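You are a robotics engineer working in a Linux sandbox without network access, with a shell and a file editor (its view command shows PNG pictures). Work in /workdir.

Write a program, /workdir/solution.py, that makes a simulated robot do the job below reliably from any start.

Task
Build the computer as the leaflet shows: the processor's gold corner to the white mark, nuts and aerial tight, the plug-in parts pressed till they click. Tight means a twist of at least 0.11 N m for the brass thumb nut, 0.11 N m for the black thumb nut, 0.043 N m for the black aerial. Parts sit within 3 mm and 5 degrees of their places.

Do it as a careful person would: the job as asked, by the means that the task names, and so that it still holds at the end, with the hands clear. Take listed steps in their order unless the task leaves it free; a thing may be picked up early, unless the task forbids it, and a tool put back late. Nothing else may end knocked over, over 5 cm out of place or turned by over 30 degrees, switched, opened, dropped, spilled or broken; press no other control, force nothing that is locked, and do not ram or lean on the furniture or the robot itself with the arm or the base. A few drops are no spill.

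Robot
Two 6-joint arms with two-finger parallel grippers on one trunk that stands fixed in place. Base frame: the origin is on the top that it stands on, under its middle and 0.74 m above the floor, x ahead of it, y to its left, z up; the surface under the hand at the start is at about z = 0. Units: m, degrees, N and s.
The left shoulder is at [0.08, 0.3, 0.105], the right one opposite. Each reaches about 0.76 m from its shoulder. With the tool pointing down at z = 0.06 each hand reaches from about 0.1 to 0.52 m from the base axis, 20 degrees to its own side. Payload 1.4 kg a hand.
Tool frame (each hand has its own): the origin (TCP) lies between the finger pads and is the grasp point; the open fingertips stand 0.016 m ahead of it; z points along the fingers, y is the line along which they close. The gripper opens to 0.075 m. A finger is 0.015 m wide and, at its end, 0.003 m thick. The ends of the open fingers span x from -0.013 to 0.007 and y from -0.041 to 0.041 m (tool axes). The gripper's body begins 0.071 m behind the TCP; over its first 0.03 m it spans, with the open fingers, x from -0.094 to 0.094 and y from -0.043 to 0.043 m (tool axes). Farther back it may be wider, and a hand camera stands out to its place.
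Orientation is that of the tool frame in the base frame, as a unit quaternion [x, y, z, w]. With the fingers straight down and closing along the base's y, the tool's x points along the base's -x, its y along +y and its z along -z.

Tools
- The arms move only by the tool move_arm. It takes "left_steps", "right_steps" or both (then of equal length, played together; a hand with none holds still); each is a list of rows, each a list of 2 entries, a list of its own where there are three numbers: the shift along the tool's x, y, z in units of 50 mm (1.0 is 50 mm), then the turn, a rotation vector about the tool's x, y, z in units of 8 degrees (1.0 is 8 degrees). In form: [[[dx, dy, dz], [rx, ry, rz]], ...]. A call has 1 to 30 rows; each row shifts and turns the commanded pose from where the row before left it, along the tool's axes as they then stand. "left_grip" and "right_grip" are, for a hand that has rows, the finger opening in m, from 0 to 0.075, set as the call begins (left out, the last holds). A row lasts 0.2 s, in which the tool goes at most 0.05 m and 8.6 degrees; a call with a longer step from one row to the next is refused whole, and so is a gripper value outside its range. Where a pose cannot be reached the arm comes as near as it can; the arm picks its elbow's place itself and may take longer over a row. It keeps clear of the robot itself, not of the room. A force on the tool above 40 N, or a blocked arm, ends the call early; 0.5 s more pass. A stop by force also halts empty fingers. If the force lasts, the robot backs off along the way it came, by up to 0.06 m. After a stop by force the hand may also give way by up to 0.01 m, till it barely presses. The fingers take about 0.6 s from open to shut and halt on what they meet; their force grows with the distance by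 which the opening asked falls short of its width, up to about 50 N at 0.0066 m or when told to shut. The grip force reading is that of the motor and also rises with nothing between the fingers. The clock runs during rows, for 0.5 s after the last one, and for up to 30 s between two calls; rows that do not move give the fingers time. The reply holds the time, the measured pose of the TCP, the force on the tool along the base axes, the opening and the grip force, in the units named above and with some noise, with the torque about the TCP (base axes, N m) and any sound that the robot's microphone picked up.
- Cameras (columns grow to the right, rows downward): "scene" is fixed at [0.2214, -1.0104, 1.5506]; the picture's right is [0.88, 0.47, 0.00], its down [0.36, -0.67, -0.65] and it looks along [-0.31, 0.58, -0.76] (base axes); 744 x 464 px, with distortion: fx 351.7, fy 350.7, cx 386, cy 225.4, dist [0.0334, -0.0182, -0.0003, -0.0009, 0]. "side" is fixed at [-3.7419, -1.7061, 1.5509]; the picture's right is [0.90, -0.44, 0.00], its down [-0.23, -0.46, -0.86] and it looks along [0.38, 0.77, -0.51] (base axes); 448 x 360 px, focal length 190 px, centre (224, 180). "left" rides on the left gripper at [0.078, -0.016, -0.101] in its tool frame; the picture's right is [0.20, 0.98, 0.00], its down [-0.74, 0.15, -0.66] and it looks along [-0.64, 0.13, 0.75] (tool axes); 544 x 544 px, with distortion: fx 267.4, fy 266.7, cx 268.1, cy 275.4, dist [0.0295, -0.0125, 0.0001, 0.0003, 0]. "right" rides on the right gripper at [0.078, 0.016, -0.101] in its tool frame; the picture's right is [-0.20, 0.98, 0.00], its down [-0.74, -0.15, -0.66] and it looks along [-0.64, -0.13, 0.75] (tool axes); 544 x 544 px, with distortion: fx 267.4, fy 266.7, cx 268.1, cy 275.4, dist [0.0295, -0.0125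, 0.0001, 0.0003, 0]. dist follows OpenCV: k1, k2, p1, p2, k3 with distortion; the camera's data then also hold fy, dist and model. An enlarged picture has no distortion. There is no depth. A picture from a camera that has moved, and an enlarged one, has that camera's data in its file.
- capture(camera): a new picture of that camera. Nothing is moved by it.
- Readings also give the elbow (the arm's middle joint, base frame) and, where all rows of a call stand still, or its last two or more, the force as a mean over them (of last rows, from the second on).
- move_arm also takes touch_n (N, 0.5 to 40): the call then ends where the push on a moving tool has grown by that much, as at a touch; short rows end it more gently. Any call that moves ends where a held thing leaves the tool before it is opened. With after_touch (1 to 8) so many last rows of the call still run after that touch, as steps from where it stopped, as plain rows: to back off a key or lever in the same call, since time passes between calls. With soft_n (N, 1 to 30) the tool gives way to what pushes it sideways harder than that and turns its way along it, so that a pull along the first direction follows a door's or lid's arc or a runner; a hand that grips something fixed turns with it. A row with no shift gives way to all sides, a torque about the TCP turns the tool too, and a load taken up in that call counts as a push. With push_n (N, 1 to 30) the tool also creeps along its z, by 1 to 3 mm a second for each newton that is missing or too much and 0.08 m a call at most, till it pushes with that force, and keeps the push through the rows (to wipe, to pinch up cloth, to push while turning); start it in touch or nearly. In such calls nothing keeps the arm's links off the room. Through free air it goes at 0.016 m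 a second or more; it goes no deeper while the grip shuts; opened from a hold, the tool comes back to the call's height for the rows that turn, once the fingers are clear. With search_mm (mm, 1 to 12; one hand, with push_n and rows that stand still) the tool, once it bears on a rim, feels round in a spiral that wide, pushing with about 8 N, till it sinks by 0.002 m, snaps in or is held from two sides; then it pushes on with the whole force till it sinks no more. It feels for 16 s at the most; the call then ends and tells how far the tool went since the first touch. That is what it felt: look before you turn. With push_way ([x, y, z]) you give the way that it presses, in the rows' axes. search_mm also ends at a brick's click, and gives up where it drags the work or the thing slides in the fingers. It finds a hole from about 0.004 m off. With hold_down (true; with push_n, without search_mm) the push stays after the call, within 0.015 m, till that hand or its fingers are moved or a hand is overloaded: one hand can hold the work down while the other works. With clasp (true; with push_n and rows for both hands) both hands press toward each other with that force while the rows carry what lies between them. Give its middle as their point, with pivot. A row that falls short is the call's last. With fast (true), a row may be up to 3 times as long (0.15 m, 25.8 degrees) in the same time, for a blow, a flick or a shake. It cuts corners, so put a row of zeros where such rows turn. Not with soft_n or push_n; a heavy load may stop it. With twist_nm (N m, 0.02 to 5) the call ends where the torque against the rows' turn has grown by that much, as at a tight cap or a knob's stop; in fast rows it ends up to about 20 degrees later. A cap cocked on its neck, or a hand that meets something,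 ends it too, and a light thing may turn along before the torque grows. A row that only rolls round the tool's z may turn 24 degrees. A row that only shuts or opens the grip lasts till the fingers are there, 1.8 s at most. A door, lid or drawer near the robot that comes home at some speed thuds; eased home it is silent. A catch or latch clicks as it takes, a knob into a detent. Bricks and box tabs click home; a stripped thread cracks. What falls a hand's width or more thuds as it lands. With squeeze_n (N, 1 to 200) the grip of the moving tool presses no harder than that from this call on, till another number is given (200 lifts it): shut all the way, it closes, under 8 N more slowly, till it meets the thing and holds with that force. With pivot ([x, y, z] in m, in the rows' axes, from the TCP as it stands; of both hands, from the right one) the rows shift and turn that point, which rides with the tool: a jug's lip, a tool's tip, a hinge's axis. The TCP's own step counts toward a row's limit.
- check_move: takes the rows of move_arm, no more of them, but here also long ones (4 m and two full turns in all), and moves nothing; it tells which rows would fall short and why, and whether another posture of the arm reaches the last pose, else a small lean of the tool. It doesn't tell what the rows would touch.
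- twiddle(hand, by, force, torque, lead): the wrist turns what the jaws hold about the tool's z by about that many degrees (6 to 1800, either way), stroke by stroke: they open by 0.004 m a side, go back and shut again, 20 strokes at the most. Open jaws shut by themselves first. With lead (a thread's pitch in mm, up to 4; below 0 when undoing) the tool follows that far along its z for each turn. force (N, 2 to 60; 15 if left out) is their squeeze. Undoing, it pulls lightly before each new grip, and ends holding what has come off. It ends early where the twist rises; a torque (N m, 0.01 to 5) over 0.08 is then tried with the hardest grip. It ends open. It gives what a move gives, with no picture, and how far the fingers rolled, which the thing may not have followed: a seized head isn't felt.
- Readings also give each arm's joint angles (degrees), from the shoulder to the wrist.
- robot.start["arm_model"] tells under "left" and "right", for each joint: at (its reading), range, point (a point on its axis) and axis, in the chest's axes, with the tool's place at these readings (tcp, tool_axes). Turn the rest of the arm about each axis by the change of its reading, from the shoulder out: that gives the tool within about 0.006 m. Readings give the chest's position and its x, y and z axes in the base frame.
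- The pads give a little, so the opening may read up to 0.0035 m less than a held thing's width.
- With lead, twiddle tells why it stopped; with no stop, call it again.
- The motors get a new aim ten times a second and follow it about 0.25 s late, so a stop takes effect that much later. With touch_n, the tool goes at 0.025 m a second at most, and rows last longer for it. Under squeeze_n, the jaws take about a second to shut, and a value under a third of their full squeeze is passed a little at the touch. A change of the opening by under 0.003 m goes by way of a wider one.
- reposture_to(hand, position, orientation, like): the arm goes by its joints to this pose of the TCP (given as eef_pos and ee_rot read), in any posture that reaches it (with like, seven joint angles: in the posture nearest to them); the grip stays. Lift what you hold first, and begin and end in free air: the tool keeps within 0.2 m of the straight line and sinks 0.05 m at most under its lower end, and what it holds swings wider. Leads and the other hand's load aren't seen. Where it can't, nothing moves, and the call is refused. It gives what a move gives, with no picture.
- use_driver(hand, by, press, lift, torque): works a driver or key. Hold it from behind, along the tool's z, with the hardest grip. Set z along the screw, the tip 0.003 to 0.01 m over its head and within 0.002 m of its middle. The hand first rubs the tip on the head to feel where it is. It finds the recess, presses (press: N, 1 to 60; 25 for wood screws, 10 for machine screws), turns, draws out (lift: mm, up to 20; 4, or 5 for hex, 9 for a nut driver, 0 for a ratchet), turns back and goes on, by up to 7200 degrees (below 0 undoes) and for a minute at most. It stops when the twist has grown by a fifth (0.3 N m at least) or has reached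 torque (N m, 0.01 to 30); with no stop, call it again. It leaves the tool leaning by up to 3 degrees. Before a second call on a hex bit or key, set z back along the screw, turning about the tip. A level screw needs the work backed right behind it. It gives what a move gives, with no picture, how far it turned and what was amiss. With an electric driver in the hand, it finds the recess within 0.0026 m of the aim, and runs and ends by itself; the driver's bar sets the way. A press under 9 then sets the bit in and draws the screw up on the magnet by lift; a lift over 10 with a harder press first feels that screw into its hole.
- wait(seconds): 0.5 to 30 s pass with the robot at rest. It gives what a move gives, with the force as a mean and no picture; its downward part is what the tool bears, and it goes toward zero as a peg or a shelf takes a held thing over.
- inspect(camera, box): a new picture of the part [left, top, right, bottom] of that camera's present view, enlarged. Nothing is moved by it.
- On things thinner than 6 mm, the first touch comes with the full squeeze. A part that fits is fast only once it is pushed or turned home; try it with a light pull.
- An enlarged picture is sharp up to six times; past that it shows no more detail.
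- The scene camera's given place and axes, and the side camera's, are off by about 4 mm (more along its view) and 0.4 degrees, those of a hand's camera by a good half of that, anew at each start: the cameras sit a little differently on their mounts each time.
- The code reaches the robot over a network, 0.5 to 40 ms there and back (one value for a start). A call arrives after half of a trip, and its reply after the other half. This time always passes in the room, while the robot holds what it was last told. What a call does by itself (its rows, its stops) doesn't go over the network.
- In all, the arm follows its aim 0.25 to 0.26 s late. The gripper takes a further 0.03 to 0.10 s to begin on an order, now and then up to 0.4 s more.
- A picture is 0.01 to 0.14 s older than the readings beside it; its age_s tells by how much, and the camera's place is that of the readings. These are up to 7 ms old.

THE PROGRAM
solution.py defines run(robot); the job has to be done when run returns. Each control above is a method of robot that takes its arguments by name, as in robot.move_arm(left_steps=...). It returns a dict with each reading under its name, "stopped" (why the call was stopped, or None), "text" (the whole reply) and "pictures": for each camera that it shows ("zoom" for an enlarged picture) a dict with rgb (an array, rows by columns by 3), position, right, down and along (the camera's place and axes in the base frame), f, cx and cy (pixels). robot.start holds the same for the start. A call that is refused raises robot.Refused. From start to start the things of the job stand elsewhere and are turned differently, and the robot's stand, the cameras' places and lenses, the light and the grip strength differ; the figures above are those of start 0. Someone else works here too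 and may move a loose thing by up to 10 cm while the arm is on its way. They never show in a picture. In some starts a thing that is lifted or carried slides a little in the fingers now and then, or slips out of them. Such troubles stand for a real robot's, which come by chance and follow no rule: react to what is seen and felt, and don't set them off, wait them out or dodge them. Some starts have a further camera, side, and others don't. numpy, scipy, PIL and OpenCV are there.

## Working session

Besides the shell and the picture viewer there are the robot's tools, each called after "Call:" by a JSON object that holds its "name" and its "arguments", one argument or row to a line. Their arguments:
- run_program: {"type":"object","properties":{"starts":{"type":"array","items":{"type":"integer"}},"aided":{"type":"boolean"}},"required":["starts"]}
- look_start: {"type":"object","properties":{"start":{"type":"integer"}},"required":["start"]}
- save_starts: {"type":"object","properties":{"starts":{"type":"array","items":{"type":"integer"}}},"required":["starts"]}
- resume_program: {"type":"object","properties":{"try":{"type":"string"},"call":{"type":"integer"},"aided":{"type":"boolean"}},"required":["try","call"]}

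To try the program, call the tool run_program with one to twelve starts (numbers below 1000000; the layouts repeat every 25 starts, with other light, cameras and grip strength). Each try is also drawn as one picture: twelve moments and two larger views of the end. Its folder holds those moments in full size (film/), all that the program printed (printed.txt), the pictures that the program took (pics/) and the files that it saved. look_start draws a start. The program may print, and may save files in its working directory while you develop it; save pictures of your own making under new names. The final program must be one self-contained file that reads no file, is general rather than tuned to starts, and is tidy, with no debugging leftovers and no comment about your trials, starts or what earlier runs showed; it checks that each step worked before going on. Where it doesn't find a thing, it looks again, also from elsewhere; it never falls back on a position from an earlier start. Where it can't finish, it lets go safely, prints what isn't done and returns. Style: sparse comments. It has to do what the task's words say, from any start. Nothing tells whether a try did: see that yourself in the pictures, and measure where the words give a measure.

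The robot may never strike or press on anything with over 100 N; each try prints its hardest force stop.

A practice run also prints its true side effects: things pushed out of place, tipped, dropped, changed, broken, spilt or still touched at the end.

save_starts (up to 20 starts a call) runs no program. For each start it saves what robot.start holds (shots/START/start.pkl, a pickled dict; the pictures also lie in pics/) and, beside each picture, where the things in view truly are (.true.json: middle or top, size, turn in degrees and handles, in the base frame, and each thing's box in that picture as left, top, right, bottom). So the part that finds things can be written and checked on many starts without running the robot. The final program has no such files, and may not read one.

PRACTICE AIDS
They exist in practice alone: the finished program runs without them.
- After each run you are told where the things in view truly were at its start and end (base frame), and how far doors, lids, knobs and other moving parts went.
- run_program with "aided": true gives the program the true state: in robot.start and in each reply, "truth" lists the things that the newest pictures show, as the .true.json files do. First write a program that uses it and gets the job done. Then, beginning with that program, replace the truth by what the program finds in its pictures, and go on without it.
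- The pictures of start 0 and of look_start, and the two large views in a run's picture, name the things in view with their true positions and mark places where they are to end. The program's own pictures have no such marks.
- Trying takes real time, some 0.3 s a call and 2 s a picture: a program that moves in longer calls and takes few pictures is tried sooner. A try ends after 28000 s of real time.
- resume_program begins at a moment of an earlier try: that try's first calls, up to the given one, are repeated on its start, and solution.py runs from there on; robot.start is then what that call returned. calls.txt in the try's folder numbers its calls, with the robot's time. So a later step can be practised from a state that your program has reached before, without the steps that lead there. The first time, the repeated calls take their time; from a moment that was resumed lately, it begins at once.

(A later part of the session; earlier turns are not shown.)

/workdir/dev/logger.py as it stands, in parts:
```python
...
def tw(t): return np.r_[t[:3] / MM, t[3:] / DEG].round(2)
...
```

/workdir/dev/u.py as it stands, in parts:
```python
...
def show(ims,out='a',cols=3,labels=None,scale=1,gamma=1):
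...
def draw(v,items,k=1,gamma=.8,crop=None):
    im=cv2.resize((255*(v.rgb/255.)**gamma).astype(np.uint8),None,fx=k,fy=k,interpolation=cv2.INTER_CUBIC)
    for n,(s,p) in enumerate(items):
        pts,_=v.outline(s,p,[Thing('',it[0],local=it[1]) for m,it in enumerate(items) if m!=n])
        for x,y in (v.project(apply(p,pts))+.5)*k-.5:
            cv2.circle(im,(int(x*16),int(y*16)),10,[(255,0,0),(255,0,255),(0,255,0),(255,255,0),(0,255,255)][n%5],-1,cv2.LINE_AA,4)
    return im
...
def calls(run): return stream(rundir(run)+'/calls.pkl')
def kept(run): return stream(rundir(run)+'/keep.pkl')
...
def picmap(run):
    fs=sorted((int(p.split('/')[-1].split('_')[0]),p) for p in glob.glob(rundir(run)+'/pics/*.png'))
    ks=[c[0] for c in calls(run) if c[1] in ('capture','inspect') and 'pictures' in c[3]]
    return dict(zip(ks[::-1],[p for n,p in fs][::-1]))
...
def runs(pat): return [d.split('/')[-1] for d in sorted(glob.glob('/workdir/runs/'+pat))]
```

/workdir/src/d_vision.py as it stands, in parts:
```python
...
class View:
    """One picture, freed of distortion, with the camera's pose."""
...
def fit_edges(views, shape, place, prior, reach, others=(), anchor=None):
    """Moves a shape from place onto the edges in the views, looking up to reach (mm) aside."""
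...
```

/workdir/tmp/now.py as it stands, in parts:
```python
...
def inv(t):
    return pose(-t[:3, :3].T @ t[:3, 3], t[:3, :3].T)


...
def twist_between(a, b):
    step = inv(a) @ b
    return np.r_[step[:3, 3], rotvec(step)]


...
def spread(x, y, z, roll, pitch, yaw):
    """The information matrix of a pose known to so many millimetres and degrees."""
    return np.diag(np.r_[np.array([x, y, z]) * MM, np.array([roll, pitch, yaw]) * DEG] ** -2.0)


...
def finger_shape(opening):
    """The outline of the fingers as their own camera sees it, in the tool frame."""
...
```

```bash
cd /workdir && sleep 420; cat tmp/gb.txt | cut -c1-900; pgrep -af gb.py; free -m
```

```text
637 785
reach 1.2 3.2723953783409137
frame X=199.79 Y=299.25 wx=-0.57 wy=-98.48 w0=13.53 w1=74.49 w2=0.78 w3=0.22 w4=24.23 t0=40.98 t1=-99.26 t2=99.88 t3=59.55 t4=-2.09 t5=10.64 R=5.31 z0=1.24 z1=6.23 r=0.95
     seat [0. 0. 0. 0. 0. 0.] sd [0.   0.   0.   0.   0.   0.01]
main board hr=2.65 c0_0=-39.98 c0_1=71.21 cg=-0.04 cz=0.55 c1_0=-17.96 c1_1=71.16 c2_0=-49.91 c2_1=-12.01 c3_0=30.22 c3_1=-11.97 c4_0=0.14 c4_1=-73.02 tri0=-34.07 tri1=62.32 tri2=14.37 so=43.73 sz=5.39 si=32.24 pR=3.46 pz=36.84 pr=1.83 mx=3.27 my=-0.11 ml=138.25 mw=8.39 mz=5.95 cs0=-76.02 cs1=7.89 cs2=8.31 cs3=46.73 cs4=9.00 io0=71.96 io1=16.03 io2=23.36 io3=61.65 io4=23.55 usb0=72.16 usb1=30.11 usb2=11.32 usb3=18.66 usb4=32.83 kx=4.08 ky=74.14 kr=2.80 kz=7.64 ar=2.86
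     seat [ 0.77 -0.26  0.15  0.   -0.    0.06] sd [0.46 0.53 0.19 0.   0.01 0.17]
processor a=37.45 b=37.75 z0=0.56 c=35.51 d=35.34 e=-0.05
     seat [-2.24 -2.1  -0.2  -0.08 -0.18 -0.18] sd [2.01 1.58 0.59 0.8  0.15 0.72]
heat sink a=55.37 b=56.14 z0=3.32 ex=40.33 el=24.91 ew=21.38 ez=32.27 hr=2.95 px=23.42 pr=1.63
     seat [-1.03  0.12  0.02  0.04 -0.06 -0.18] sd [3.3  1.98 0.31 0.16 0.42 0.33]
fan a=55.91 z0=0.34 R=26.08 r=10.55 hx=23.41 hr=2.08
     seat [-0.32  0.83  0.08 -0.07  0.04 -0.14] sd [2.84 2.22 0.31 0.14 0.17 0.4 ]
power supply a=93.48 b=53.94 l0=-25.74 l1=-0.25 l2=29.01 l3=42.04 cx=20.35 r0=20.96 r1=20.96
     seat [-0.56 -0.21 -0.22 -0.27  0.59 -0.34] sd [0.92 0.5  1.1  0.14 0.28 0.25]
brass nut R=10.52 z0=5.16 r=2.21 b=6.15 zb=-0.04
     seat [0.01 0.   0.07 0.   0.   0.  ] sd [0.02 0.02 0.29 0.   0.   0.01]
black nut R=10.55 z0=5.10 r=2.26 b=6.32 zb=-0.04
     seat [-2.35 -2.15 -0.03 -0.27  0.24  0.03] sd [2.08 1.17 0.36 0.05 0.06 0.38]
parts stand mx=0.03 my0=66.08 m0=134.78 m1=8.21 m2=3.76 m3=8.58 m4=26.66 my1=30.08 dx0=24.03 dy=-38.10 d0=11.58 d1=72.09 d2=3.68 d3=8.71 d4=24.65 dx1=66.08 s0=-64.09 s1=-12.06 s2=6.44 s3=13.83 s4=3.66 s5=8.77 s6=16.77 c0=-18.20 c1=-37.64 c2=3.76 c3=44.55 c4=0.94 c5=8.65 c6=18.53
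     stand [0. 0. 0. 0. 0. 0.] sd [0. 0. 0. 0. 0. 0.]
memory stick l=127.44 w=6.39 z0=5.54 z1=34.10 t=1.70 h=31.37
     seat [-1.88 -2.86 -0.31 -0.62  0.4   0.09] sd [2.14 0.97 0.3  0.34 0.1  0.35]
     stand [ 0.15  0.08 -0.03 -0.09 -0.61 -0.06] sd [0.51 0.25 0.43 0.14 0.44 0.24]
disk t=9.61 lw=27.25 z0=40.33 z1=70.47 z2=90.70 w=70.58
     seat [ 1.25 -0.06 -0.19  0.1   0.1   0.32] sd [0.91 0.48 0.44 0.06 0.19 0.35]
     stand [ 0.6  -0.26  0.41  0.1   0.06 -0.02] sd [0.3  0.25 0.23 0.05 0.25 0.08]
network card y=-0.03 l=93.44 z0=10.98 h0=8.09 h1=-0.96 h2=34.72 h3=27.78 h4=59.42 p0=12.95 p1=37.66 p2=19.85 p3=22.70 p4=38.50 p5=39.58 p6=58.46
     seat [-2.67 -3.85  0.44 -0.1   0.09  0.12] sd [2.12 1.29 0.42 0.09 0.11 0.4 ]
     stand [0.39 0.21 0.21 0.03 0.44 0.04] sd [0.17 0.28 0.23 0.1  0.2  0.06]
boot stick t=7.72 w=17.61 z0=11.75 z1=51.09 pw=11.94
     seat [-3.36 -1.99  0.22 -0.44 -0.14 -2.6 ] sd [1.65 1.12 0.22 0.45 0.24 0.77]
     stand [0.   0.   0.16 0.   0.   0.  ] sd [0.71 0.59 0.93 0.18 0.81 1.26]
aerial R=7.20 z0=0.49 z1=18.62 r0=6.56 dr=0.71
     seat [-3.28 -2.16  0.01 -0.26  0.24 -0.02] sd [1.63 1.06 0.23 0.05 0.06 0.39]
     stand [-0.21  0.   -0.21  0.    0.    0.  ] sd [0.2  0.3  0.41 0.05 0.21 0.  ]
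board [('0', [0.73, -0.14]), ('11', [0.34, 0.58]), ('2', [-0.21, 0.26]), ('26', [-0.01, 1.09]), ('31', [0.91, -0.69]), ('34', [0.82, -0.22]), ('38', [-0.14, -0.31]), ('40', [1.05, -0.59]), ('42', [1.02, -0.6]), ('44', [0.34, 0.11]), ('46', [0.84, -0.51]), ('48', [1.11, -0.56])]
reach 0.7 1.6101022209466
frame X=199.43 Y=299.15 wx=-0.41 wy=-97.99 w0=14.44 w1=76.10 w2=0.28 w3=0.51 w4=24.34 t0=40.99 t1=-99.42 t2=99.29 t3=59.63 t4=-2.09 t5=10.76 R=4.51 z0=1.41 z1=7.08 r=0.95
     seat [0. 0. 0. 0. 0. 0.] sd [0.   0.   0.   0.   0.   0.01]
main board hr=2.64 c0_0=-39.98 c0_1=71.18 cg=-0.02 cz=0.47 c1_0=-17.95 c1_1=71.17 c2_0=-49.88 c2_1=-12.00 c3_0=30.15 c3_1=-11.95 c4_0=0.16 c4_1=-73.02 tri0=-34.06 tri1=62.32 tri2=14.35 so=43.69 sz=5.47 si=32.25 pR=3.44 pz=36.80 pr=1.82 mx=3.12 my=-0.10 ml=137.92 mw=8.39 mz=5.94 cs0=-76.01 cs1=7.90 cs2=8.31 cs3=46.74 cs4=9.04 io0=71.92 io1=16.05 io2=23.39 io3=61.67 io4=23.52 usb0=72.12 usb1=30.12 usb2=11.32 usb3=18.67 usb4=32.85 kx=4.04 ky=74.16 kr=2.78 kz=7.57 ar=2.87
     seat [ 0.66 -0.36 -0.1   0.    0.    0.  ] sd [0.35 0.47 0.1  0.   0.   0.09]
processor a=36.68 b=37.94 z0=-0.20 c=35.62 d=35.24 e=-0.04
     seat [ 0.3   0.12 -0.34  0.18 -0.18 -0.16] sd [0.25 0.52 0.55 0.7  0.23 0.55]
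heat sink a=55.38 b=56.12 z0=3.48 ex=40.38 el=24.92 ew=21.34 ez=32.51 hr=2.93 px=23.43 pr=1.64
     seat [-0.06 -0.41 -0.58 -0.03 -0.04 -0.18] sd [0.29 0.66 0.24 0.21 0.24 0.15]
fan a=55.91 z0=0.38 R=26.09 r=10.45 hx=23.40 hr=2.11
     seat [ 0.21 -0.51 -0.3  -0.03 -0.01 -0.19] sd [0.54 0.42 0.15 0.13 0.12 0.25]
power supply a=93.66 b=54.05 l0=-25.73 l1=-0.25 l2=29.05 l3=42.13 cx=20.41 r0=20.98 r1=20.98
     seat [-0.66 -0.39 -0.68 -0.27  0.59 -0.27] sd [0.49 0.38 1.2  0.14 0.18 0.17]
brass nut R=10.52 z0=5.13 r=2.23 b=6.43 zb=0.22
     seat [ 0.    0.   -0.09  0.    0.    0.  ] sd [0.01 0.01 0.16 0.   0.   0.  ]
black nut R=10.54 z0=5.06 r=2.27 b=6.33 zb=-0.04
     seat [-0.12 -0.05 -0.33  0.    0.   -0.09] sd [0.11 0.13 0.16 0.   0.   0.1 ]
parts stand mx=0.04 my0=66.09 m0=134.77 m1=8.21 m2=3.77 m3=8.58 m4=26.66 my1=30.08 dx0=24.03 dy=-38.10 d0=11.56 d1=72.08 d2=3.69 d3=8.72 d4=24.65 dx1=66.08 s0=-64.09 s1=-12.07 s2=6.44 s3=13.85 s4=3.65 s5=8.78 s6=16.78 c0=-19.27 c1=-37.94 c2=3.63 c3=45.67 c4=0.01 c5=8.72 c6=19.21
     stand [0. 0. 0. 0. 0. 0.] sd [0. 0. 0. 0. 0. 0.]
memory stick l=127.24 w=6.47 z0=5.63 z1=33.99 t=1.69 h=31.01
     seat [ 0.63 -0.2  -0.7  -0.24  0.3  -0.06] sd [0.26 0.11 0.14 0.15 0.11 0.14]
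     stand [ 0.15  0.02 -0.15 -0.03 -0.73 -0.1 ] sd [0.43 0.25 0.32 0.14 0.41 0.27]
disk t=9.62 lw=27.26 z0=40.30 z1=70.45 z2=90.69 w=70.62
     seat [ 0.86 -0.06 -0.1   0.04  0.23  0.34] sd [0.31 0.21 0.31 0.05 0.16 0.21]
     stand [ 0.66 -0.3   0.44  0.1   0.1  -0.01] sd [0.31 0.26 0.26 0.06 0.26 0.09]
network card y=-0.07 l=93.36 z0=11.05 h0=8.05 h1=-0.99 h2=34.69 h3=27.88 h4=59.53 p0=12.93 p1=37.50 p2=19.86 p3=22.72 p4=39.40 p5=39.57 p6=58.44
     seat [-0.24 -1.18 -0.2   0.13 -0.03  0.1 ] sd [0.18 0.21 0.22 0.03 0.08 0.31]
     stand [0.37 0.28 0.32 0.02 0.46 0.  ] sd [0.2  0.22 0.28 0.08 0.24 0.07]
boot stick t=7.77 w=17.59 z0=11.84 z1=51.18 pw=11.97
     seat [-0.12  0.18  0.02 -0.01 -0.37 -2.67] sd [0.11 0.14 0.14 0.4  0.29 0.62]
     stand [0. 0. 0. 0. 0. 0.] sd [0.52 0.61 0.83 0.15 0.55 1.31]
aerial R=7.20 z0=0.57 z1=18.60 r0=6.58 dr=0.71
     seat [-0.18 -0.08 -0.24  0.    0.   -0.1 ] sd [0.13 0.08 0.14 0.   0.   0.08]
     stand [-0.19  0.   -0.1   0.    0.    0.  ] sd [0.22 0.25 0.39 0.07 0.22 0.  ]
board [('0', [0.78, -0.29]), ('11', [0.29, 0.5]), ('2', [-0.16, 0.17]), ('26', [0.19, 0.84]), ('31', [0.74, -0.59]), ('34', [0.72, -0.25]), ('38', [-0.15, -0.43]), ('40', [0.77, -0.56]), ('42', [0.79, -0.66]), ('44', [0.29, 0.22]), ('46', [0.6, -0.47]), ('48', [0.78, -0.57])]
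reach 0.4 0.980836109337712
frame X=199.39 Y=299.04 wx=-0.40 wy=-97.90 w0=14.85 w1=76.53 w2=0.09 w3=0.90 w4=24.25 t0=41.00 t1=-99.46 t2=99.18 t3=59.76 t4=-2.09 t5=10.86 R=4.35 z0=1.34 z1=8.06 r=0.91
     seat [0. 0. 0. 0. 0. 0.] sd [0.   0.   0.   0.   0.   0.01]
main board hr=2.67 c0_0=-39.99 c0_1=71.17 cg=-0.02 cz=0.47 c1_0=-17.96 c1_1=71.17 c2_0=-49.89 c2_1=-11.99 c3_0=30.13 c3_1=-11.95 c4_0=0.16 c4_1=-73.01 tri0=-34.06 tri1=62.32 tri2=14.35 so=43.68 sz=5.45 si=32.25 pR=3.43 pz=36.77 pr=1.82 mx=3.11 my=-0.09 ml=137.90 mw=8.39 mz=5.94 cs0=-76.02 cs1=7.91 cs2=8.30 cs3=46.73 cs4=9.06 io0=71.91 io1=16.05 io2=23.40 io3=61.68 io4=23.52 usb0=72.12 usb1=30.12 usb2=11.32 usb3=18.67 usb4=32.83 kx=4.03 ky=74.17 kr=2.77 kz=7.52 ar=2.87
     seat [ 0.68 -0.4  -0.08  0.    0.   -0.  ] sd [0.34 0.45 0.09 0.   0.   0.09]
processor a=36.73 b=37.90 z0=-0.16 c=35.70 d=35.18 e=-0.08
     seat [ 0.42  0.05 -0.22 -0.06 -0.07 -0.22] sd [0.35 0.41 0.53 0.43 0.33 0.36]
heat sink a=55.29 b=56.08 z0=3.50 ex=40.36 el=24.93 ew=21.33 ez=32.57 hr=2.94 px=23.43 pr=1.67
     seat [-0.11 -0.46 -0.38 -0.01 -0.04 -0.12] sd [0.35 0.62 0.13 0.12 0.21 0.09]
fan a=55.92 z0=0.47 R=26.09 r=10.40 hx=23.40 hr=2.11
     seat [ 0.3  -0.46  0.03  0.   -0.02 -0.12] sd [0.63 0.48 0.07 0.11 0.09 0.21]
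power supply a=93.67 b=54.06 l0=-25.68 l1=-0.25 l2=29.05 l3=42.16 cx=20.44 r0=20.97 r1=20.97
     seat [-0.55 -0.45 -0.62 -0.28  0.6  -0.31] sd [0.47 0.38 1.24 0.16 0.17 0.15]
brass nut R=10.52 z0=5.13 r=2.23 b=6.62 zb=0.43
     seat [ 0.    0.   -0.05  0.    0.    0.  ] sd [0.   0.01 0.14 0.   0.   0.  ]
black nut R=10.53 z0=5.05 r=2.27 b=6.33 zb=-0.04
     seat [ 0.01 -0.01 -0.04  0.    0.    0.  ] sd [0.01 0.03 0.13 0.   0.   0.01]
parts stand mx=0.04 my0=66.08 m0=134.78 m1=8.21 m2=3.77 m3=8.59 m4=26.66 my1=30.08 dx0=24.04 dy=-38.11 d0=11.56 d1=72.07 d2=3.69 d3=8.72 d4=24.66 dx1=66.08 s0=-64.10 s1=-12.06 s2=6.44 s3=13.84 s4=3.66 s5=8.80 s6=16.80 c0=-19.13 c1=-38.00 c2=3.79 c3=45.60 c4=0.01 c5=8.69 c6=19.12
     stand [0. 0. 0. 0. 0. 0.] sd [0. 0. 0. 0. 0. 0.]
memory stick l=127.19 w=6.50 z0=5.61 z1=33.89 t=1.69 h=30.93
     seat [ 0.86 -0.19 -0.29 -0.22  0.32  0.02] sd [0.06 0.05 0.08 0.11 0.1  0.14]
     stand [ 0.21  0.   -0.2   0.   -0.83 -0.06] sd [0.41 0.26 0.35 0.14 0.45 0.28]
disk t=9.62 lw=27.26 z0=40.30 z1=70.45 z2=90.69 w=70.62
     seat [ 0.84 -0.   -0.11  0.02  0.21  0.32] sd [0.24 0.14 0.37 0.07 0.17 0.19]
     stand [ 0.66 -0.3   0.38  0.1   0.08 -0.01] sd [0.31 0.26 0.26 0.06 0.26 0.09]
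network card y=-0.09 l=93.31 z0=11.13 h0=8.06 h1=-1.02 h2=34.71 h3=27.99 h4=59.68 p0=12.94 p1=37.45 p2=19.83 p3=22.76 p4=39.62 p5=39.63 p6=58.47
     seat [-0.04 -1.36  0.17  0.13 -0.04  0.05] sd [0.1  0.05 0.17 0.04 0.08 0.3 ]
     stand [ 0.35  0.33  0.28  0.05  0.47 -0.02] sd [0.18 0.2  0.27 0.1  0.21 0.07]
boot stick t=7.76 w=17.56 z0=12.01 z1=51.37 pw=11.97
     seat [-0.02  0.29  0.08  0.06 -0.39 -2.47] sd [0.05 0.08 0.1  0.41 0.28 0.58]
     stand [0. 0. 0. 0. 0. 0.] sd [0.49 0.57 0.84 0.15 0.5  1.3 ]
aerial R=7.20 z0=0.59 z1=18.60 r0=6.58 dr=0.71
     seat [ 0.02 -0.    0.06  0.    0.   -0.  ] sd [0.01 0.01 0.06 0.   0.   0.01]
     stand [-0.16  0.    0.   -0.01  0.    0.  ] sd [0.23 0.28 0.4  0.07 0.21 0.  ]
board [('0', [0.77, -0.34]), ('11', [0.29, 0.44]), ('2', [-0.13, 0.15]), ('26', [0.21, 0.74]), ('31', [0.75, -0.59]), ('34', [0.75, -0.26]), ('38', [-0.11, -0.45]), ('40', [0.79, -0.55]), ('42', [0.8, -0.67]), ('44', [0.31, 0.22]), ('46', [0.62, -0.48]), ('48', [0.79, -0.56])]
reach 0.3 2.705960399975297
frame X=199.39 Y=299.04 wx=-0.40 wy=-97.89 w0=14.86 w1=76.53 w2=0.10 w3=0.93 w4=24.25 t0=40.99 t1=-99.49 t2=99.19 t3=59.83 t4=-2.09 t5=10.85 R=4.30 z0=1.31 z1=8.55 r=0.87
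     seat [0. 0. 0. 0. 0. 0.] sd [0.   0.   0.   0.   0.   0.01]
main board hr=2.66 c0_0=-39.99 c0_1=71.17 cg=-0.02 cz=0.47 c1_0=-17.96 c1_1=71.17 c2_0=-49.89 c2_1=-11.99 c3_0=30.12 c3_1=-11.95 c4_0=0.15 c4_1=-73.01 tri0=-34.07 tri1=62.32 tri2=14.35 so=43.68 sz=5.44 si=32.25 pR=3.42 pz=36.76 pr=1.82 mx=3.11 my=-0.09 ml=137.91 mw=8.39 mz=5.94 cs0=-76.02 cs1=7.91 cs2=8.30 cs3=46.73 cs4=9.06 io0=71.91 io1=16.05 io2=23.40 io3=61.68 io4=23.52 usb0=72.11 usb1=30.13 usb2=11.32 usb3=18.66 usb4=32.83 kx=4.02 ky=74.17 kr=2.76 kz=7.51 ar=2.87
     seat [ 0.68 -0.4  -0.08  0.    0.   -0.01] sd [0.34 0.44 0.09 0.   0.   0.08]
processor a=36.54 b=37.89 z0=-0.32 c=35.72 d=35.13 e=-0.07
     seat [ 0.4   0.08 -0.22 -0.07 -0.05 -0.28] sd [0.18 0.43 0.27 0.43 0.26 0.36]
heat sink a=55.19 b=56.06 z0=3.47 ex=40.30 el=24.95 ew=21.34 ez=32.54 hr=2.94 px=23.42 pr=1.68
     seat [-0.06 -0.5  -0.36  0.02 -0.02 -0.14] sd [0.29 0.61 0.16 0.12 0.18 0.11]
fan a=55.92 z0=0.46 R=26.09 r=10.40 hx=23.40 hr=2.11
     seat [ 0.31 -0.47 -0.01 -0.01 -0.02 -0.14] sd [0.63 0.48 0.04 0.11 0.09 0.21]
power supply a=93.68 b=54.08 l0=-25.64 l1=-0.26 l2=29.05 l3=42.19 cx=20.47 r0=20.97 r1=20.97
     seat [-0.57 -0.45 -0.65 -0.27  0.56 -0.34] sd [0.46 0.39 1.26 0.16 0.21 0.14]
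brass nut R=10.52 z0=5.15 r=2.23 b=8.74 zb=3.14
     seat [ 0.    0.   -0.03  0.    0.    0.  ] sd [0.   0.   0.14 0.   0.   0.  ]
black nut R=10.53 z0=5.05 r=2.27 b=6.33 zb=-0.04
     seat [ 0.    0.   -0.06  0.    0.    0.  ] sd [0.01 0.01 0.12 0.   0.   0.  ]
parts stand mx=0.04 my0=66.09 m0=134.77 m1=8.21 m2=3.77 m3=8.58 m4=26.65 my1=30.08 dx0=24.03 dy=-38.11 d0=11.56 d1=72.07 d2=3.69 d3=8.72 d4=24.65 dx1=66.07 s0=-64.09 s1=-12.07 s2=6.44 s3=13.84 s4=3.65 s5=8.79 s6=16.78 c0=-19.23 c1=-37.99 c2=3.65 c3=45.60 c4=0.00 c5=8.71 c6=19.18
     stand [0. 0. 0. 0. 0. 0.] sd [0. 0. 0. 0. 0. 0.]
memory stick l=127.17 w=6.50 z0=5.58 z1=33.86 t=1.69 h=30.92
     seat [ 0.84 -0.19 -0.3  -0.22  0.31  0.02] sd [0.05 0.04 0.05 0.1  0.09 0.14]
     stand [ 0.2   0.   -0.17 -0.01 -0.88 -0.07] sd [0.42 0.26 0.36 0.14 0.48 0.29]
disk t=9.62 lw=27.26 z0=40.30 z1=70.45 z2=90.69 w=70.62
     seat [ 0.84  0.   -0.12  0.02  0.21  0.32] sd [0.25 0.13 0.35 0.07 0.16 0.19]
     stand [ 0.65 -0.3   0.45  0.1   0.11 -0.01] sd [0.3  0.26 0.26 0.06 0.26 0.09]
network card y=-0.09 l=93.31 z0=11.18 h0=8.06 h1=-1.03 h2=34.70 h3=28.02 h4=59.70 p0=12.94 p1=37.45 p2=19.82 p3=22.77 p4=39.65 p5=39.65 p6=58.48
     seat [-0.05 -1.35  0.09  0.13 -0.03  0.04] sd [0.1  0.07 0.13 0.04 0.08 0.3 ]
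     stand [ 0.34  0.34  0.31  0.02  0.48 -0.02] sd [0.19 0.2  0.27 0.1  0.22 0.06]
boot stick t=7.76 w=17.56 z0=12.09 z1=51.44 pw=11.96
     seat [-0.04  0.29 -0.03  0.09 -0.4  -2.46] sd [0.05 0.07 0.1  0.41 0.28 0.57]
     stand [0. 0. 0. 0. 0. 0.] sd [0.52 0.56 0.85 0.14 0.49 1.31]
aerial R=7.20 z0=0.61 z1=18.62 r0=6.58 dr=0.71
     seat [0.   0.   0.02 0.   0.   0.  ] sd [0.01 0.   0.04 0.   0.   0.  ]
     stand [-0.16  0.    0.   -0.01  0.    0.  ] sd [0.24 0.28 0.39 0.07 0.22 0.  ]
board [('0', [0.77, -0.36]), ('11', [0.3, 0.43]), ('2', [-0.13, 0.15]), ('26', [0.22, 0.74]), ('31', [0.75, -0.6]), ('34', [0.76, -0.25]), ('38', [-0.11, -0.45]), ('40', [0.79, -0.56]), ('42', [0.79, -0.66]), ('44', [0.31, 0.22]), ('46', [0.62, -0.48]), ('48', [0.79, -0.54])]
reach 0 1.7522487020927469
frame X=199.38 Y=299.04 wx=-0.37 wy=-97.89 w0=14.90 w1=76.54 w2=0.10 w3=0.92 w4=24.24 t0=41.00 t1=-99.57 t2=99.18 t3=60.00 t4=-2.09 t5=10.84 R=4.28 z0=1.34 z1=8.74 r=0.87
     seat [0. 0. 0. 0. 0. 0.] sd [0.   0.   0.   0.   0.   0.01]
main board hr=2.67 c0_0=-39.99 c0_1=71.17 cg=-0.02 cz=0.47 c1_0=-17.96 c1_1=71.17 c2_0=-49.89 c2_1=-11.99 c3_0=30.12 c3_1=-11.95 c4_0=0.15 c4_1=-73.01 tri0=-34.07 tri1=62.32 tri2=14.35 so=43.68 sz=5.44 si=32.26 pR=3.42 pz=36.76 pr=1.82 mx=3.11 my=-0.09 ml=137.90 mw=8.39 mz=5.94 cs0=-76.02 cs1=7.91 cs2=8.30 cs3=46.72 cs4=9.06 io0=71.90 io1=16.05 io2=23.40 io3=61.68 io4=23.52 usb0=72.11 usb1=30.13 usb2=11.32 usb3=18.66 usb4=32.83 kx=4.02 ky=74.17 kr=2.76 kz=7.51 ar=2.87
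     seat [ 0.69 -0.4  -0.08  0.    0.   -0.01] sd [0.34 0.44 0.08 0.   0.   0.08]
processor a=36.44 b=37.89 z0=-0.38 c=35.74 d=35.11 e=-0.09
     seat [ 0.37  0.04 -0.28 -0.11 -0.   -0.44] sd [0.26 0.4  0.33 0.35 0.23 0.39]
heat sink a=55.06 b=56.05 z0=3.46 ex=40.24 el=24.97 ew=21.35 ez=32.55 hr=2.94 px=23.41 pr=1.67
     seat [-0.06 -0.49 -0.3  -0.02 -0.02 -0.18] sd [0.26 0.6  0.16 0.16 0.14 0.11]
fan a=55.92 z0=0.47 R=26.09 r=10.40 hx=23.41 hr=2.11
     seat [ 0.31 -0.47 -0.01  0.   -0.02 -0.14] sd [0.63 0.48 0.03 0.11 0.09 0.21]
power supply a=93.69 b=54.09 l0=-25.60 l1=-0.26 l2=29.05 l3=42.21 cx=20.49 r0=20.96 r1=20.96
     seat [-0.56 -0.44 -0.66 -0.26  0.52 -0.37] sd [0.45 0.39 1.26 0.15 0.22 0.14]
brass nut R=10.52 z0=5.15 r=2.23 b=10.26 zb=4.89
     seat [ 0.    0.   -0.07  0.    0.    0.  ] sd [0.   0.01 0.13 0.   0.   0.  ]
black nut R=10.53 z0=5.05 r=2.27 b=6.33 zb=-0.04
     seat [ 0.    0.   -0.06  0.    0.    0.  ] sd [0.01 0.01 0.12 0.   0.   0.  ]
parts stand mx=0.04 my0=66.08 m0=134.78 m1=8.21 m2=3.77 m3=8.59 m4=26.66 my1=30.08 dx0=24.04 dy=-38.11 d0=11.56 d1=72.07 d2=3.69 d3=8.72 d4=24.66 dx1=66.08 s0=-64.10 s1=-12.06 s2=6.44 s3=13.84 s4=3.66 s5=8.80 s6=16.80 c0=-19.11 c1=-38.02 c2=3.80 c3=45.55 c4=0.00 c5=8.68 c6=19.12
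     stand [0. 0. 0. 0. 0. 0.] sd [0. 0. 0. 0. 0. 0.]
memory stick l=127.17 w=6.50 z0=5.60 z1=33.85 t=1.69 h=30.91
     seat [ 0.83 -0.19 -0.26 -0.22  0.31  0.02] sd [0.05 0.04 0.05 0.1  0.09 0.14]
     stand [ 0.2  -0.01 -0.2   0.   -0.87 -0.07] sd [0.42 0.26 0.36 0.14 0.47 0.29]
disk t=9.62 lw=27.26 z0=40.30 z1=70.45 z2=90.69 w=70.62
     seat [ 0.84 -0.   -0.1   0.02  0.22  0.32] sd [0.25 0.13 0.36 0.07 0.16 0.19]
     stand [ 0.67 -0.3   0.4   0.1   0.08 -0.01] sd [0.31 0.26 0.26 0.06 0.26 0.09]
network card y=-0.09 l=93.29 z0=11.13 h0=8.06 h1=-1.03 h2=34.70 h3=28.02 h4=59.72 p0=12.94 p1=37.45 p2=19.82 p3=22.78 p4=39.65 p5=39.65 p6=58.48
     seat [-0.04 -1.33  0.08  0.14 -0.03  0.05] sd [0.1  0.06 0.12 0.04 0.08 0.3 ]
     stand [ 0.34  0.34  0.26  0.05  0.47 -0.02] sd [0.18 0.2  0.27 0.1  0.22 0.07]
boot stick t=7.76 w=17.56 z0=12.10 z1=51.45 pw=11.96
     seat [-0.04  0.29 -0.04  0.09 -0.4  -2.46] sd [0.05 0.07 0.1  0.41 0.28 0.56]
     stand [0. 0. 0. 0. 0. 0.] sd [0.53 0.55 0.85 0.14 0.48 1.32]
aerial R=7.20 z0=0.64 z1=18.64 r0=6.57 dr=0.71
     seat [0.   0.   0.02 0.   0.   0.  ] sd [0.   0.   0.05 0.   0.01 0.  ]
     stand [-0.16 -0.01  0.   -0.    0.    0.  ] sd [0.24 0.3  0.4  0.07 0.21 0.  ]
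board [('0', [0.77, -0.35]), ('11', [0.31, 0.43]), ('2', [-0.13, 0.15]), ('26', [0.22, 0.75]), ('31', [0.75, -0.59]), ('34', [0.76, -0.24]), ('38', [-0.1, -0.45]), ('40', [0.79, -0.56]), ('42', [0.79, -0.66]), ('44', [0.31, 0.22]), ('46', [0.63, -0.48]), ('48', [0.8, -0.53])]
               total        used        free      shared  buff/cache   available
Mem:            3984         354        3542          13         319        3629
Swap:              0           0           0
```

```bash
cd /workdir && dev/lg 022_start42 power | sed '/===== fan/q' | head -70; dev/lg 022_start48 processor | sed '/===== heat/q' | head -60
```

```text
[804] ===== power supply 1145.6
[805] choose power supply 1.05 (0 0 34 0 -8 0) [30.0, 16.6] (58 -19 138 54 80 -61)
[808] spot power supply 0.91 0.74 (1.27 -0.81 -2.16 0.01 0.37 -0.04)
[815] shut 54.7 (-0.37 0.15 0.51 -0.26 -0.3 -0.15)
[821] base 0.79 0.81 (0.56 0.32 -0.59 -0.32 -0.34 -0.18)
[821] held 0.81 (0.18 0.09 0.25 -0.09 -0.08 -0.33) 0.81 (0.17 0.08 0.26 -0.2 -0.12 -0.33)
[825] base 0.82 0.82 (0.34 0.55 0.68 0.38 -0.11 -0.03)
[825] held 0.68 (-0.02 0.01 0.04 0.11 0.02 -0.06) 0.68 (-0.04 0.01 0.1 0.16 -0.01 -0.05)
[825] TRUE  (391 -97 44) yaw -90.0 tilt 0 (22 67) 
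[831]   press 2.5 (-0.2 0.36 6.78) (0 0.52 0.07) (0.1 0.3 -4.4)
[832]   press 2.5 (-0.24 -0.26 2.71) (0 0.64 0.07) (0.1 1.6 -2.3)
[834]   press 4 (0.44 -0.17 0.55) (0.12 -0.05 -0.03) (-0.4 0.1 1)
[835]   press 4 (0.45 0.02 0.45) (0.12 -0.05 -0.03) (-0.3 1.4 1.4)
[836]   press 7 (0.35 -0.19 -0.25) (0.11 -0.05 0.08) (-1.4 -0.1 2.5)
[837]   press 0 (0.72 0.23 1.13) (0.24 -0.05 -0.03) (0.3 1.1 -3.1)
[842] base 0.69 0.71 (-0.94 0.58 -3.25 -0.22 0.3 0.18)
[842] check power supply 0.79 (0.65 0.36 3.66 -0.03 0.02 -0.22)
[842] TRUE  (392 -99 32) yaw -90.0 tilt 0 (9 54) 
[842] RETRY the power supply does not sit right
[846] choose power supply 1.17 (0 0 34 0 -8 0) [20.1, 16.6] (30 24 91 55 91 30)
[850] base 0.74 0.76 (-0.56 1.27 -2.1 0.23 -0.07 -0.05)
[850] spot power supply 0.95 0.78 (-0.05 -0.14 -1.03 -0.5 0.22 0.19)
[857] shut 54.7 (0.56 0.11 0.16 -0.19 0.38 0.06)
[863] base 0.76 0.78 (-0.02 -0.76 -0.29 -0.19 -0.32 -0.01)
[863] held 0.76 (0 0.14 0.02 0.1 0.1 -0.08) 0.76 (-0.03 0.14 0.05 0.33 0.13 -0.07)
[867] base 0.82 0.82 (-0.36 -0.36 0.1 0.19 -0.13 0.11)
[867] held 0.71 (-0.01 0 -0.01 0 -0.03 -0.02) 0.7 (-0.06 -0.01 0.08 0.27 0.06 0.01)
[867] TRUE  (392 -99 45) yaw -90.0 tilt 0 (23 68) 
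[878]   press 4 (0.6 -1.22 0.77) (0.14 -0.31 -0.15) (-3.9 -2.9 0)
[879]   press 4 (0.02 -0.46 0.93) (0.24 -0.31 -0.03) (-1.1 -1.2 0)
[880]   press 7 (0.04 -0.56 0.26) (0.12 -0.32 -0.04) (2 0.7 5.2)
[881]   press 0 (0.41 -0.25 1.54) (0.24 -0.31 -0.03) (1.7 0.2 -0.6)
[886] base 0.72 0.73 (0.48 1.3 -1.74 -0.25 0 0.06)
[886] check power supply 0.78 (-0.19 0.81 2.69 0.24 -0.13 -0.12)
[886] TRUE  (391 -98 32) yaw -90.0 tilt 0 (9 54) 
[886] ===== fan 1228.3
[312] ===== processor 510.9
[315] choose processor 3.15 (0 0 7.7 0 -4 0) [30.0, 2.1] (-28 29 88 56 93 47)
[318] spot processor 1.0 0.7 (-0.03 1.02 -0.39 -0.05 -0.01 0.76)
[324] shut 36.2 (0.06 0.57 1.68 -0.34 0.14 0.09)
[330] base 0.72 0.72 (-2.52 0.22 -0.3 -0.39 0.01 -0.14)
[330] held 0.55 (0.57 -0.17 0.44 -0.03 0.08 0.22) 0.78 (0.81 -0.54 0.25 -0.82 0.97 0.98)
[334] base 0.74 0.74 (-0.24 0.27 0.08 0.07 -0.01 -0.07)
[334] held 0.55 (0.1 -0.09 0.09 -0.01 -0.05 0.06) 0.79 (0.25 -0.37 -0.2 -0.83 0.83 0.72)
[334] TRUE  (350 83 36) yaw -90.0 tilt 2 (33 39) 
[343]   press 2.5 (-0.49 -0.62 1.93) (0.13 0.07 -0.2) (0 -0.4 3)
[344]   press 2.5 (-0.12 0.06 1.85) (0.12 0.08 -0.2) (1.5 0.4 3)
[345]   press 2.5 (-0.12 0.06 1.85) (0.12 0.08 -0.2) (0.2 0.4 3.7)
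[346]   press 2.5 (-1.24 0.45 1.45) (0.12 0.08 -0.08) (-2.4 1.5 1.9)
[347]   press 2.5 (-0.03 0.08 1.6) (0.1 0.2 0.03) (-2.1 0.4 3.8)
[348]   press 2.5 (1.17 -0.07 1.7) (0.1 0.2 0.03) (-1.3 -1.1 3.4)
[349]   press 2.5 (1.2 -0.23 1.88) (0.11 0.2 -0.08) (1.6 -0.3 3.5)
[350]   press 2.5 (0.86 0.33 1.84) (0.13 0.08 -0.2) (1.7 -1 3.2)
[351]   press 2.5 (-0.14 0.83 1.76) (0.12 0.19 -0.08) (1 -0.5 3.8)
[352]   press 2.5 (-1.03 0.88 1.64) (0.12 0.08 -0.08) (-1 1.2 2.4)
[353]   press 2.5 (-0.13 0.06 1.65) (0.12 0.08 -0.08) (-0.7 1.4 2.4)
[354]   press 3.75 (-0.13 0.16 1.25) (0.12 0.08 0.03) (-4.6 3.2 4.6)
[355]   press 2.5 (-1.97 0.34 1.67) (0.47 0.31 0.51) (-1.5 0.9 1.7)
[356]   press 2.5 (-1.32 -0.38 1.6) (0.45 0.43 -0.54) (1 0.3 2.5)
[357]   press 2.5 (0.08 -1.03 1.5) (0.34 0.44 0.4) (-1.1 0.5 2.2)
[358]   press 2.5 (1.22 -0.93 1.48) (0.32 0.43 -0.43) (0.6 -0.9 3.3)
[359]   press 2.5 (1.9 -0.57 1.69) (0.11 0.2 0.39) (-0.2 -1 3)
[360]   press 2.5 (2.19 -0.03 1.9) (0.11 -0.05 -0.21) (2.1 -2.2 3.8)
[361]   press 2.5 (1.08 0.74 1.61) (0.01 0.08 0.5) (-0.2 0.4 3.3)
[362]   press 2.5 (0.02 1.3 1.59) (0.13 -0.05 -0.56) (0 2 2.9)
[363]   press 2.5 (-1.05 1.36 1.58) (0.37 0.07 0.39) (1.1 1 2.3)
[364]   press 2.5 (-2.38 0.73 1.63) (0.59 0.17 -0.32) (-1.4 3 2.6)
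[365]   press 5.0 (-0.07 0.06 1.25) (0.46 0.3 0.27) (-0.9 0.4 5)
[367]   press 4 (-0.33 -0.34 1.55) (0.59 0.18 -0.08) (-0.1 1.1 4.1)
[368]   press 4 (-0.33 -0.34 1.55) (0.59 0.18 -0.08) (-0.4 1.2 4.5)
[369]   press 7 (-0.19 0.2 0.87) (0.47 0.31 -0.07) (0.6 0 7.4)
[370]   press 0 (0.18 -0.36 2.16) (0.35 0.42 -0.19) (2 -0.4 2)
[375] base 0.71 0.71 (1.06 -0.53 -0.17 0 0.02 0.09)
[375] check processor 0.55 (0.69 -1.04 0.25 -2.82 -0.83 -1.2)
[375] TRUE  (350 81 29) yaw -92.0 tilt 5 (25 32) 
[375] RETRY the processor does not sit right
[379] choose processor 7.8 (0 0 7.7 0 -4 0) [0.9, 2.1] (34 19 100 51 89 34)
[383] base 0.72 0.71 (-1.43 -0.64 -0.48 -0.44 0.09 0.04)
[383] spot processor 0.79 0.54 (-0.19 -0.38 0.35 -1.56 0.25 -0.81)
[389] shut 39.1 (0.84 2.66 -0.16 -1.33 -0.09 -0.61)
[395] base 0.71 0.71 (-2.48 0.49 -0.65 -0.39 0.02 -0.18)
[395] held 0.54 (-1.34 -0.08 -0.83 -0.02 0.06 0.6) 0.78 (-1.55 -0.38 -0.13 -0.84 0.93 1.17)
[399] base 0.74 0.74 (-0.03 -0.59 0.19 0.01 -0.03 -0.03)
[399] held 0.55 (0.2 0.01 0.12 -0.01 0.03 -0.08) 0.78 (-0.2 -0.3 0.68 -0.76 0.83 0.59)
[399] TRUE  (349 82 36) yaw -90.0 tilt 1 (34 39) 
[409]   press 4 (0.38 0.74 -1.41) (0.64 -0.09 0.05) (1.7 -1 3.2)
[410]   press 4 (0.29 0.55 -1.52) (0.64 -0.09 0.05) (1.6 -0.4 4.5)
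[411]   press 7 (-0.1 0.47 -1.82) (0.65 -0.09 -0.06) (0.7 -0.5 6)
[412]   press 0 (0.94 0.82 -0.65) (0.4 -0.09 0.05) (-4.5 4.1 -0.5)
[417] base 0.7 0.7 (0.47 0.73 -0.05 0.05 0.03 0.01)
[417] check processor 0.82 (0.33 0.04 -0.5 -0.06 -0.26 0.06)
[417] TRUE  (350 82 27) yaw -90.0 tilt 0 (25 29) 
[417] ===== heat sink 620.9
```

```bash
cd /workdir && ./py <<'E'
ims=[];lab=[]
for r in runs('022_*'):
    C=calls(r); pm=picmap(r)
    for side in ('left','right'):
        k=[c for c in C if c[1]=='inspect' and c[2]['camera']==side][0]
        p=dict(k[3]['pictures']['zoom']); p['rgb']=cv2.imread(pm[k[0]])[...,::-1]
        v=View(p,np.eye(4)); m=[x for x in kept(r) if x['tag']=='view' and x['side']==side][0]['mount']
        op=C[k[0]-1][3][side+'_opening']
        f=fit_edges([v],finger_shape(op),inv(m),spread(2,2,2,.25,.25,.25),2,anchor=inv(NOM[side]))
        print(r,side,tw(twist_between(inv(NOM[side]),inv(m))),round(f.share,2),round(f.merit,2),op)
        if r.endswith(('48','42','t2')): ims.append(draw(v,[(finger_shape(op),inv(m))],gamma=.5)); lab.append(r+side)
show(ims,labels=lab)
E
grep -h "held" runs/022_start48/log.txt | head -24 | cut -c1-150
```

```text
022_start0 left [-3.18  0.18  0.4  -0.19 -0.05  0.2 ] 0.98 0.96 0.06
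022_start0 right [ 0.22  1.18  0.98  0.05  0.   -0.03] 0.99 0.91 0.06
022_start11 left [ 1.17 -0.26 -2.8  -0.13 -0.11  0.12] 0.99 0.97 0.0601
022_start11 right [-4.27  0.41  3.35  0.19  0.02 -0.13] 0.9 0.84 0.0601
022_start2 left [ 3.36  0.17 -1.56 -0.27  0.05  0.24] 0.98 0.96 0.0599
022_start2 right [ 2.02 -0.79  1.13  0.21  0.16 -0.24] 0.99 0.92 0.0599
022_start26 left [ 1.59 -0.43 -1.03 -0.07  0.    0.16] 0.98 0.94 0.0598
022_start26 right [ 1.5  -1.31 -0.28  0.3  -0.09  0.01] 0.99 0.95 0.0598
022_start31 left [-1.29  0.56 -1.13 -0.21 -0.05  0.31] 0.97 0.94 0.06
022_start31 right [ 0.4   1.26  2.56  0.05  0.02 -0.13] 0.99 0.97 0.06
022_start34 left [ 2.01  0.52  2.1  -0.28  0.09  0.21] 0.97 0.96 0.0601
022_start34 right [-3.8  -1.86  2.88  0.13 -0.05 -0.22] 0.98 0.92 0.0601
022_start38 left [-0.7   0.89  0.07 -0.03 -0.02  0.09] 0.95 0.93 0.06
022_start38 right [-0.93  2.16  1.8   0.2  -0.02 -0.26] 1.0 0.93 0.06
022_start40 left [ 2.09 -2.72 -1.96 -0.13  0.01  0.15] 0.98 0.93 0.06
022_start40 right [ 0.07 -1.56  1.93 -0.06  0.22 -0.03] 0.98 0.92 0.06
022_start42 left [-2.46  1.56  2.46 -0.08  0.    0.01] 0.97 0.94 0.0598
022_start42 right [ 3.06  0.22 -1.22  0.26  0.03  0.  ] 0.99 0.97 0.0598
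022_start44 left [ 0.15  1.01  2.19 -0.43  0.03  0.28] 0.99 0.96 0.06
022_start44 right [ 0.96  2.39 -0.76  0.16 -0.02 -0.23] 0.99 0.96 0.06
022_start46 left [-0.84 -0.41  3.11 -0.05  0.03  0.19] 0.97 0.94 0.06
022_start46 right [-6.26 -0.44  1.44  0.1  -0.03  0.05] 0.99 0.9 0.06
022_start48 left [-1.31 -1.39  0.72 -0.08  0.04  0.2 ] 0.99 0.95 0.06
022_start48 right [ 0.72  0.65  1.63  0.16  0.07 -0.16] 0.98 0.9 0.06
[93] held 0.79 (-0.41 0.26 -0.23 0.18 -0.04 0.09) 0.79 (-0.55 0.25 0.17 0.38 -0.06 0.14)
[96] held 0.8 (0.03 0.02 -0.03 -0.01 -0.01 -0.01) 0.8 (-0.05 0.02 0.26 0.13 -0.03 0.01)
[135] held 0.92 (0.44 0.04 0.27 0.02 -0.11 -0.02) 0.92 (0.4 0 0.52 0.08 -0.98 -0.01)
[139] held 0.92 (0 0 -0.01 0 0 0) 0.92 (-0.02 -0.03 0.2 0.08 -0.81 0.01)
[197] >> move_arm 317.2 stopped in row 12 (right hand): the held thing left the tool; the commanded pose is now the measured one stopped in row 12 (ri
[235] held 0.94 (0.04 0.06 0.04 0.02 -0.1 -0.02) 0.95 (-0.17 0 0.55 0.12 -1.02 -0.02)
[239] held 0.96 (0 0 0 0 0 0) 0.96 (-0.22 -0.07 0.52 0.1 -0.93 0.01)
[330] held 0.55 (0.57 -0.17 0.44 -0.03 0.08 0.22) 0.78 (0.81 -0.54 0.25 -0.82 0.97 0.98)
[334] held 0.55 (0.1 -0.09 0.09 -0.01 -0.05 0.06) 0.79 (0.25 -0.37 -0.2 -0.83 0.83 0.72)
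[395] held 0.54 (-1.34 -0.08 -0.83 -0.02 0.06 0.6) 0.78 (-1.55 -0.38 -0.13 -0.84 0.93 1.17)
[399] held 0.55 (0.2 0.01 0.12 -0.01 0.03 -0.08) 0.78 (-0.2 -0.3 0.68 -0.76 0.83 0.59)
[435] held 0.66 (-0.13 -0.06 0.19 0.13 -0.04 0.01) 0.65 (-0.3 -0.03 0.46 0.36 -0.19 0.01)
[439] held 0.65 (-0.02 0 0.02 0.01 -0.01 0) 0.64 (-0.23 0.05 0.31 0.3 -0.22 -0.02)
[478] held 0.68 (0.35 -0.07 0.21 0 -0.04 -0.02) 0.69 (0.41 -0.05 0.14 0.01 -0.15 -0.01)
[482] held 0.65 (-0.01 -0.01 0 0 0 0.02) 0.65 (0.02 -0.01 -0.01 -0.01 -0.13 0.02)
[590] held 0.73 (-0.31 0.13 -0.07 0 0.03 0) 0.71 (-0.87 0 0.86 0.03 -0.22 0)
[594] held 0.86 (0.01 0.04 0 0 0.01 0) 0.86 (-0.55 -0.11 0.89 0.04 -0.22 -0.01)
[712] held 0.76 (-0.68 0.07 0.14 -0.08 -0.27 -0.41) 0.78 (-0.78 0.02 0.36 -0.14 -0.43 -0.38)
[716] held 0.78 (-0.01 0.01 0.03 0.01 0.04 0) 0.79 (-0.13 -0.04 0.28 -0.04 -0.1 0.03)
[754] held 0.67 (0.2 0.06 -0.25 -0.19 0.02 0.19) 0.68 (0.37 -0.01 -0.54 -0.59 0.2 0.01)
[758] held 0.66 (-0.03 -0.01 0.04 0.01 0 0.01) 0.68 (0.11 -0.08 -0.2 -0.44 0.14 -0.18)
[801] held 0.54 (-0.16 -0.23 -0.05 0.13 -0.05 -0.12) 0.52 (-0.43 -0.51 2.36 0.05 0.15 -0.19)
[805] held 0.53 (0.23 -0.03 0.07 -0.26 0.08 0.12) 0.63 (0.89 0.6 0.59 0.92 -0.36 -0.02)
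[843] held 0.43 (0.23 -0.24 0.17 0.18 0 0.29) 0.55 (0.64 -0.44 3.22 0.88 -0.11 0.25)
```

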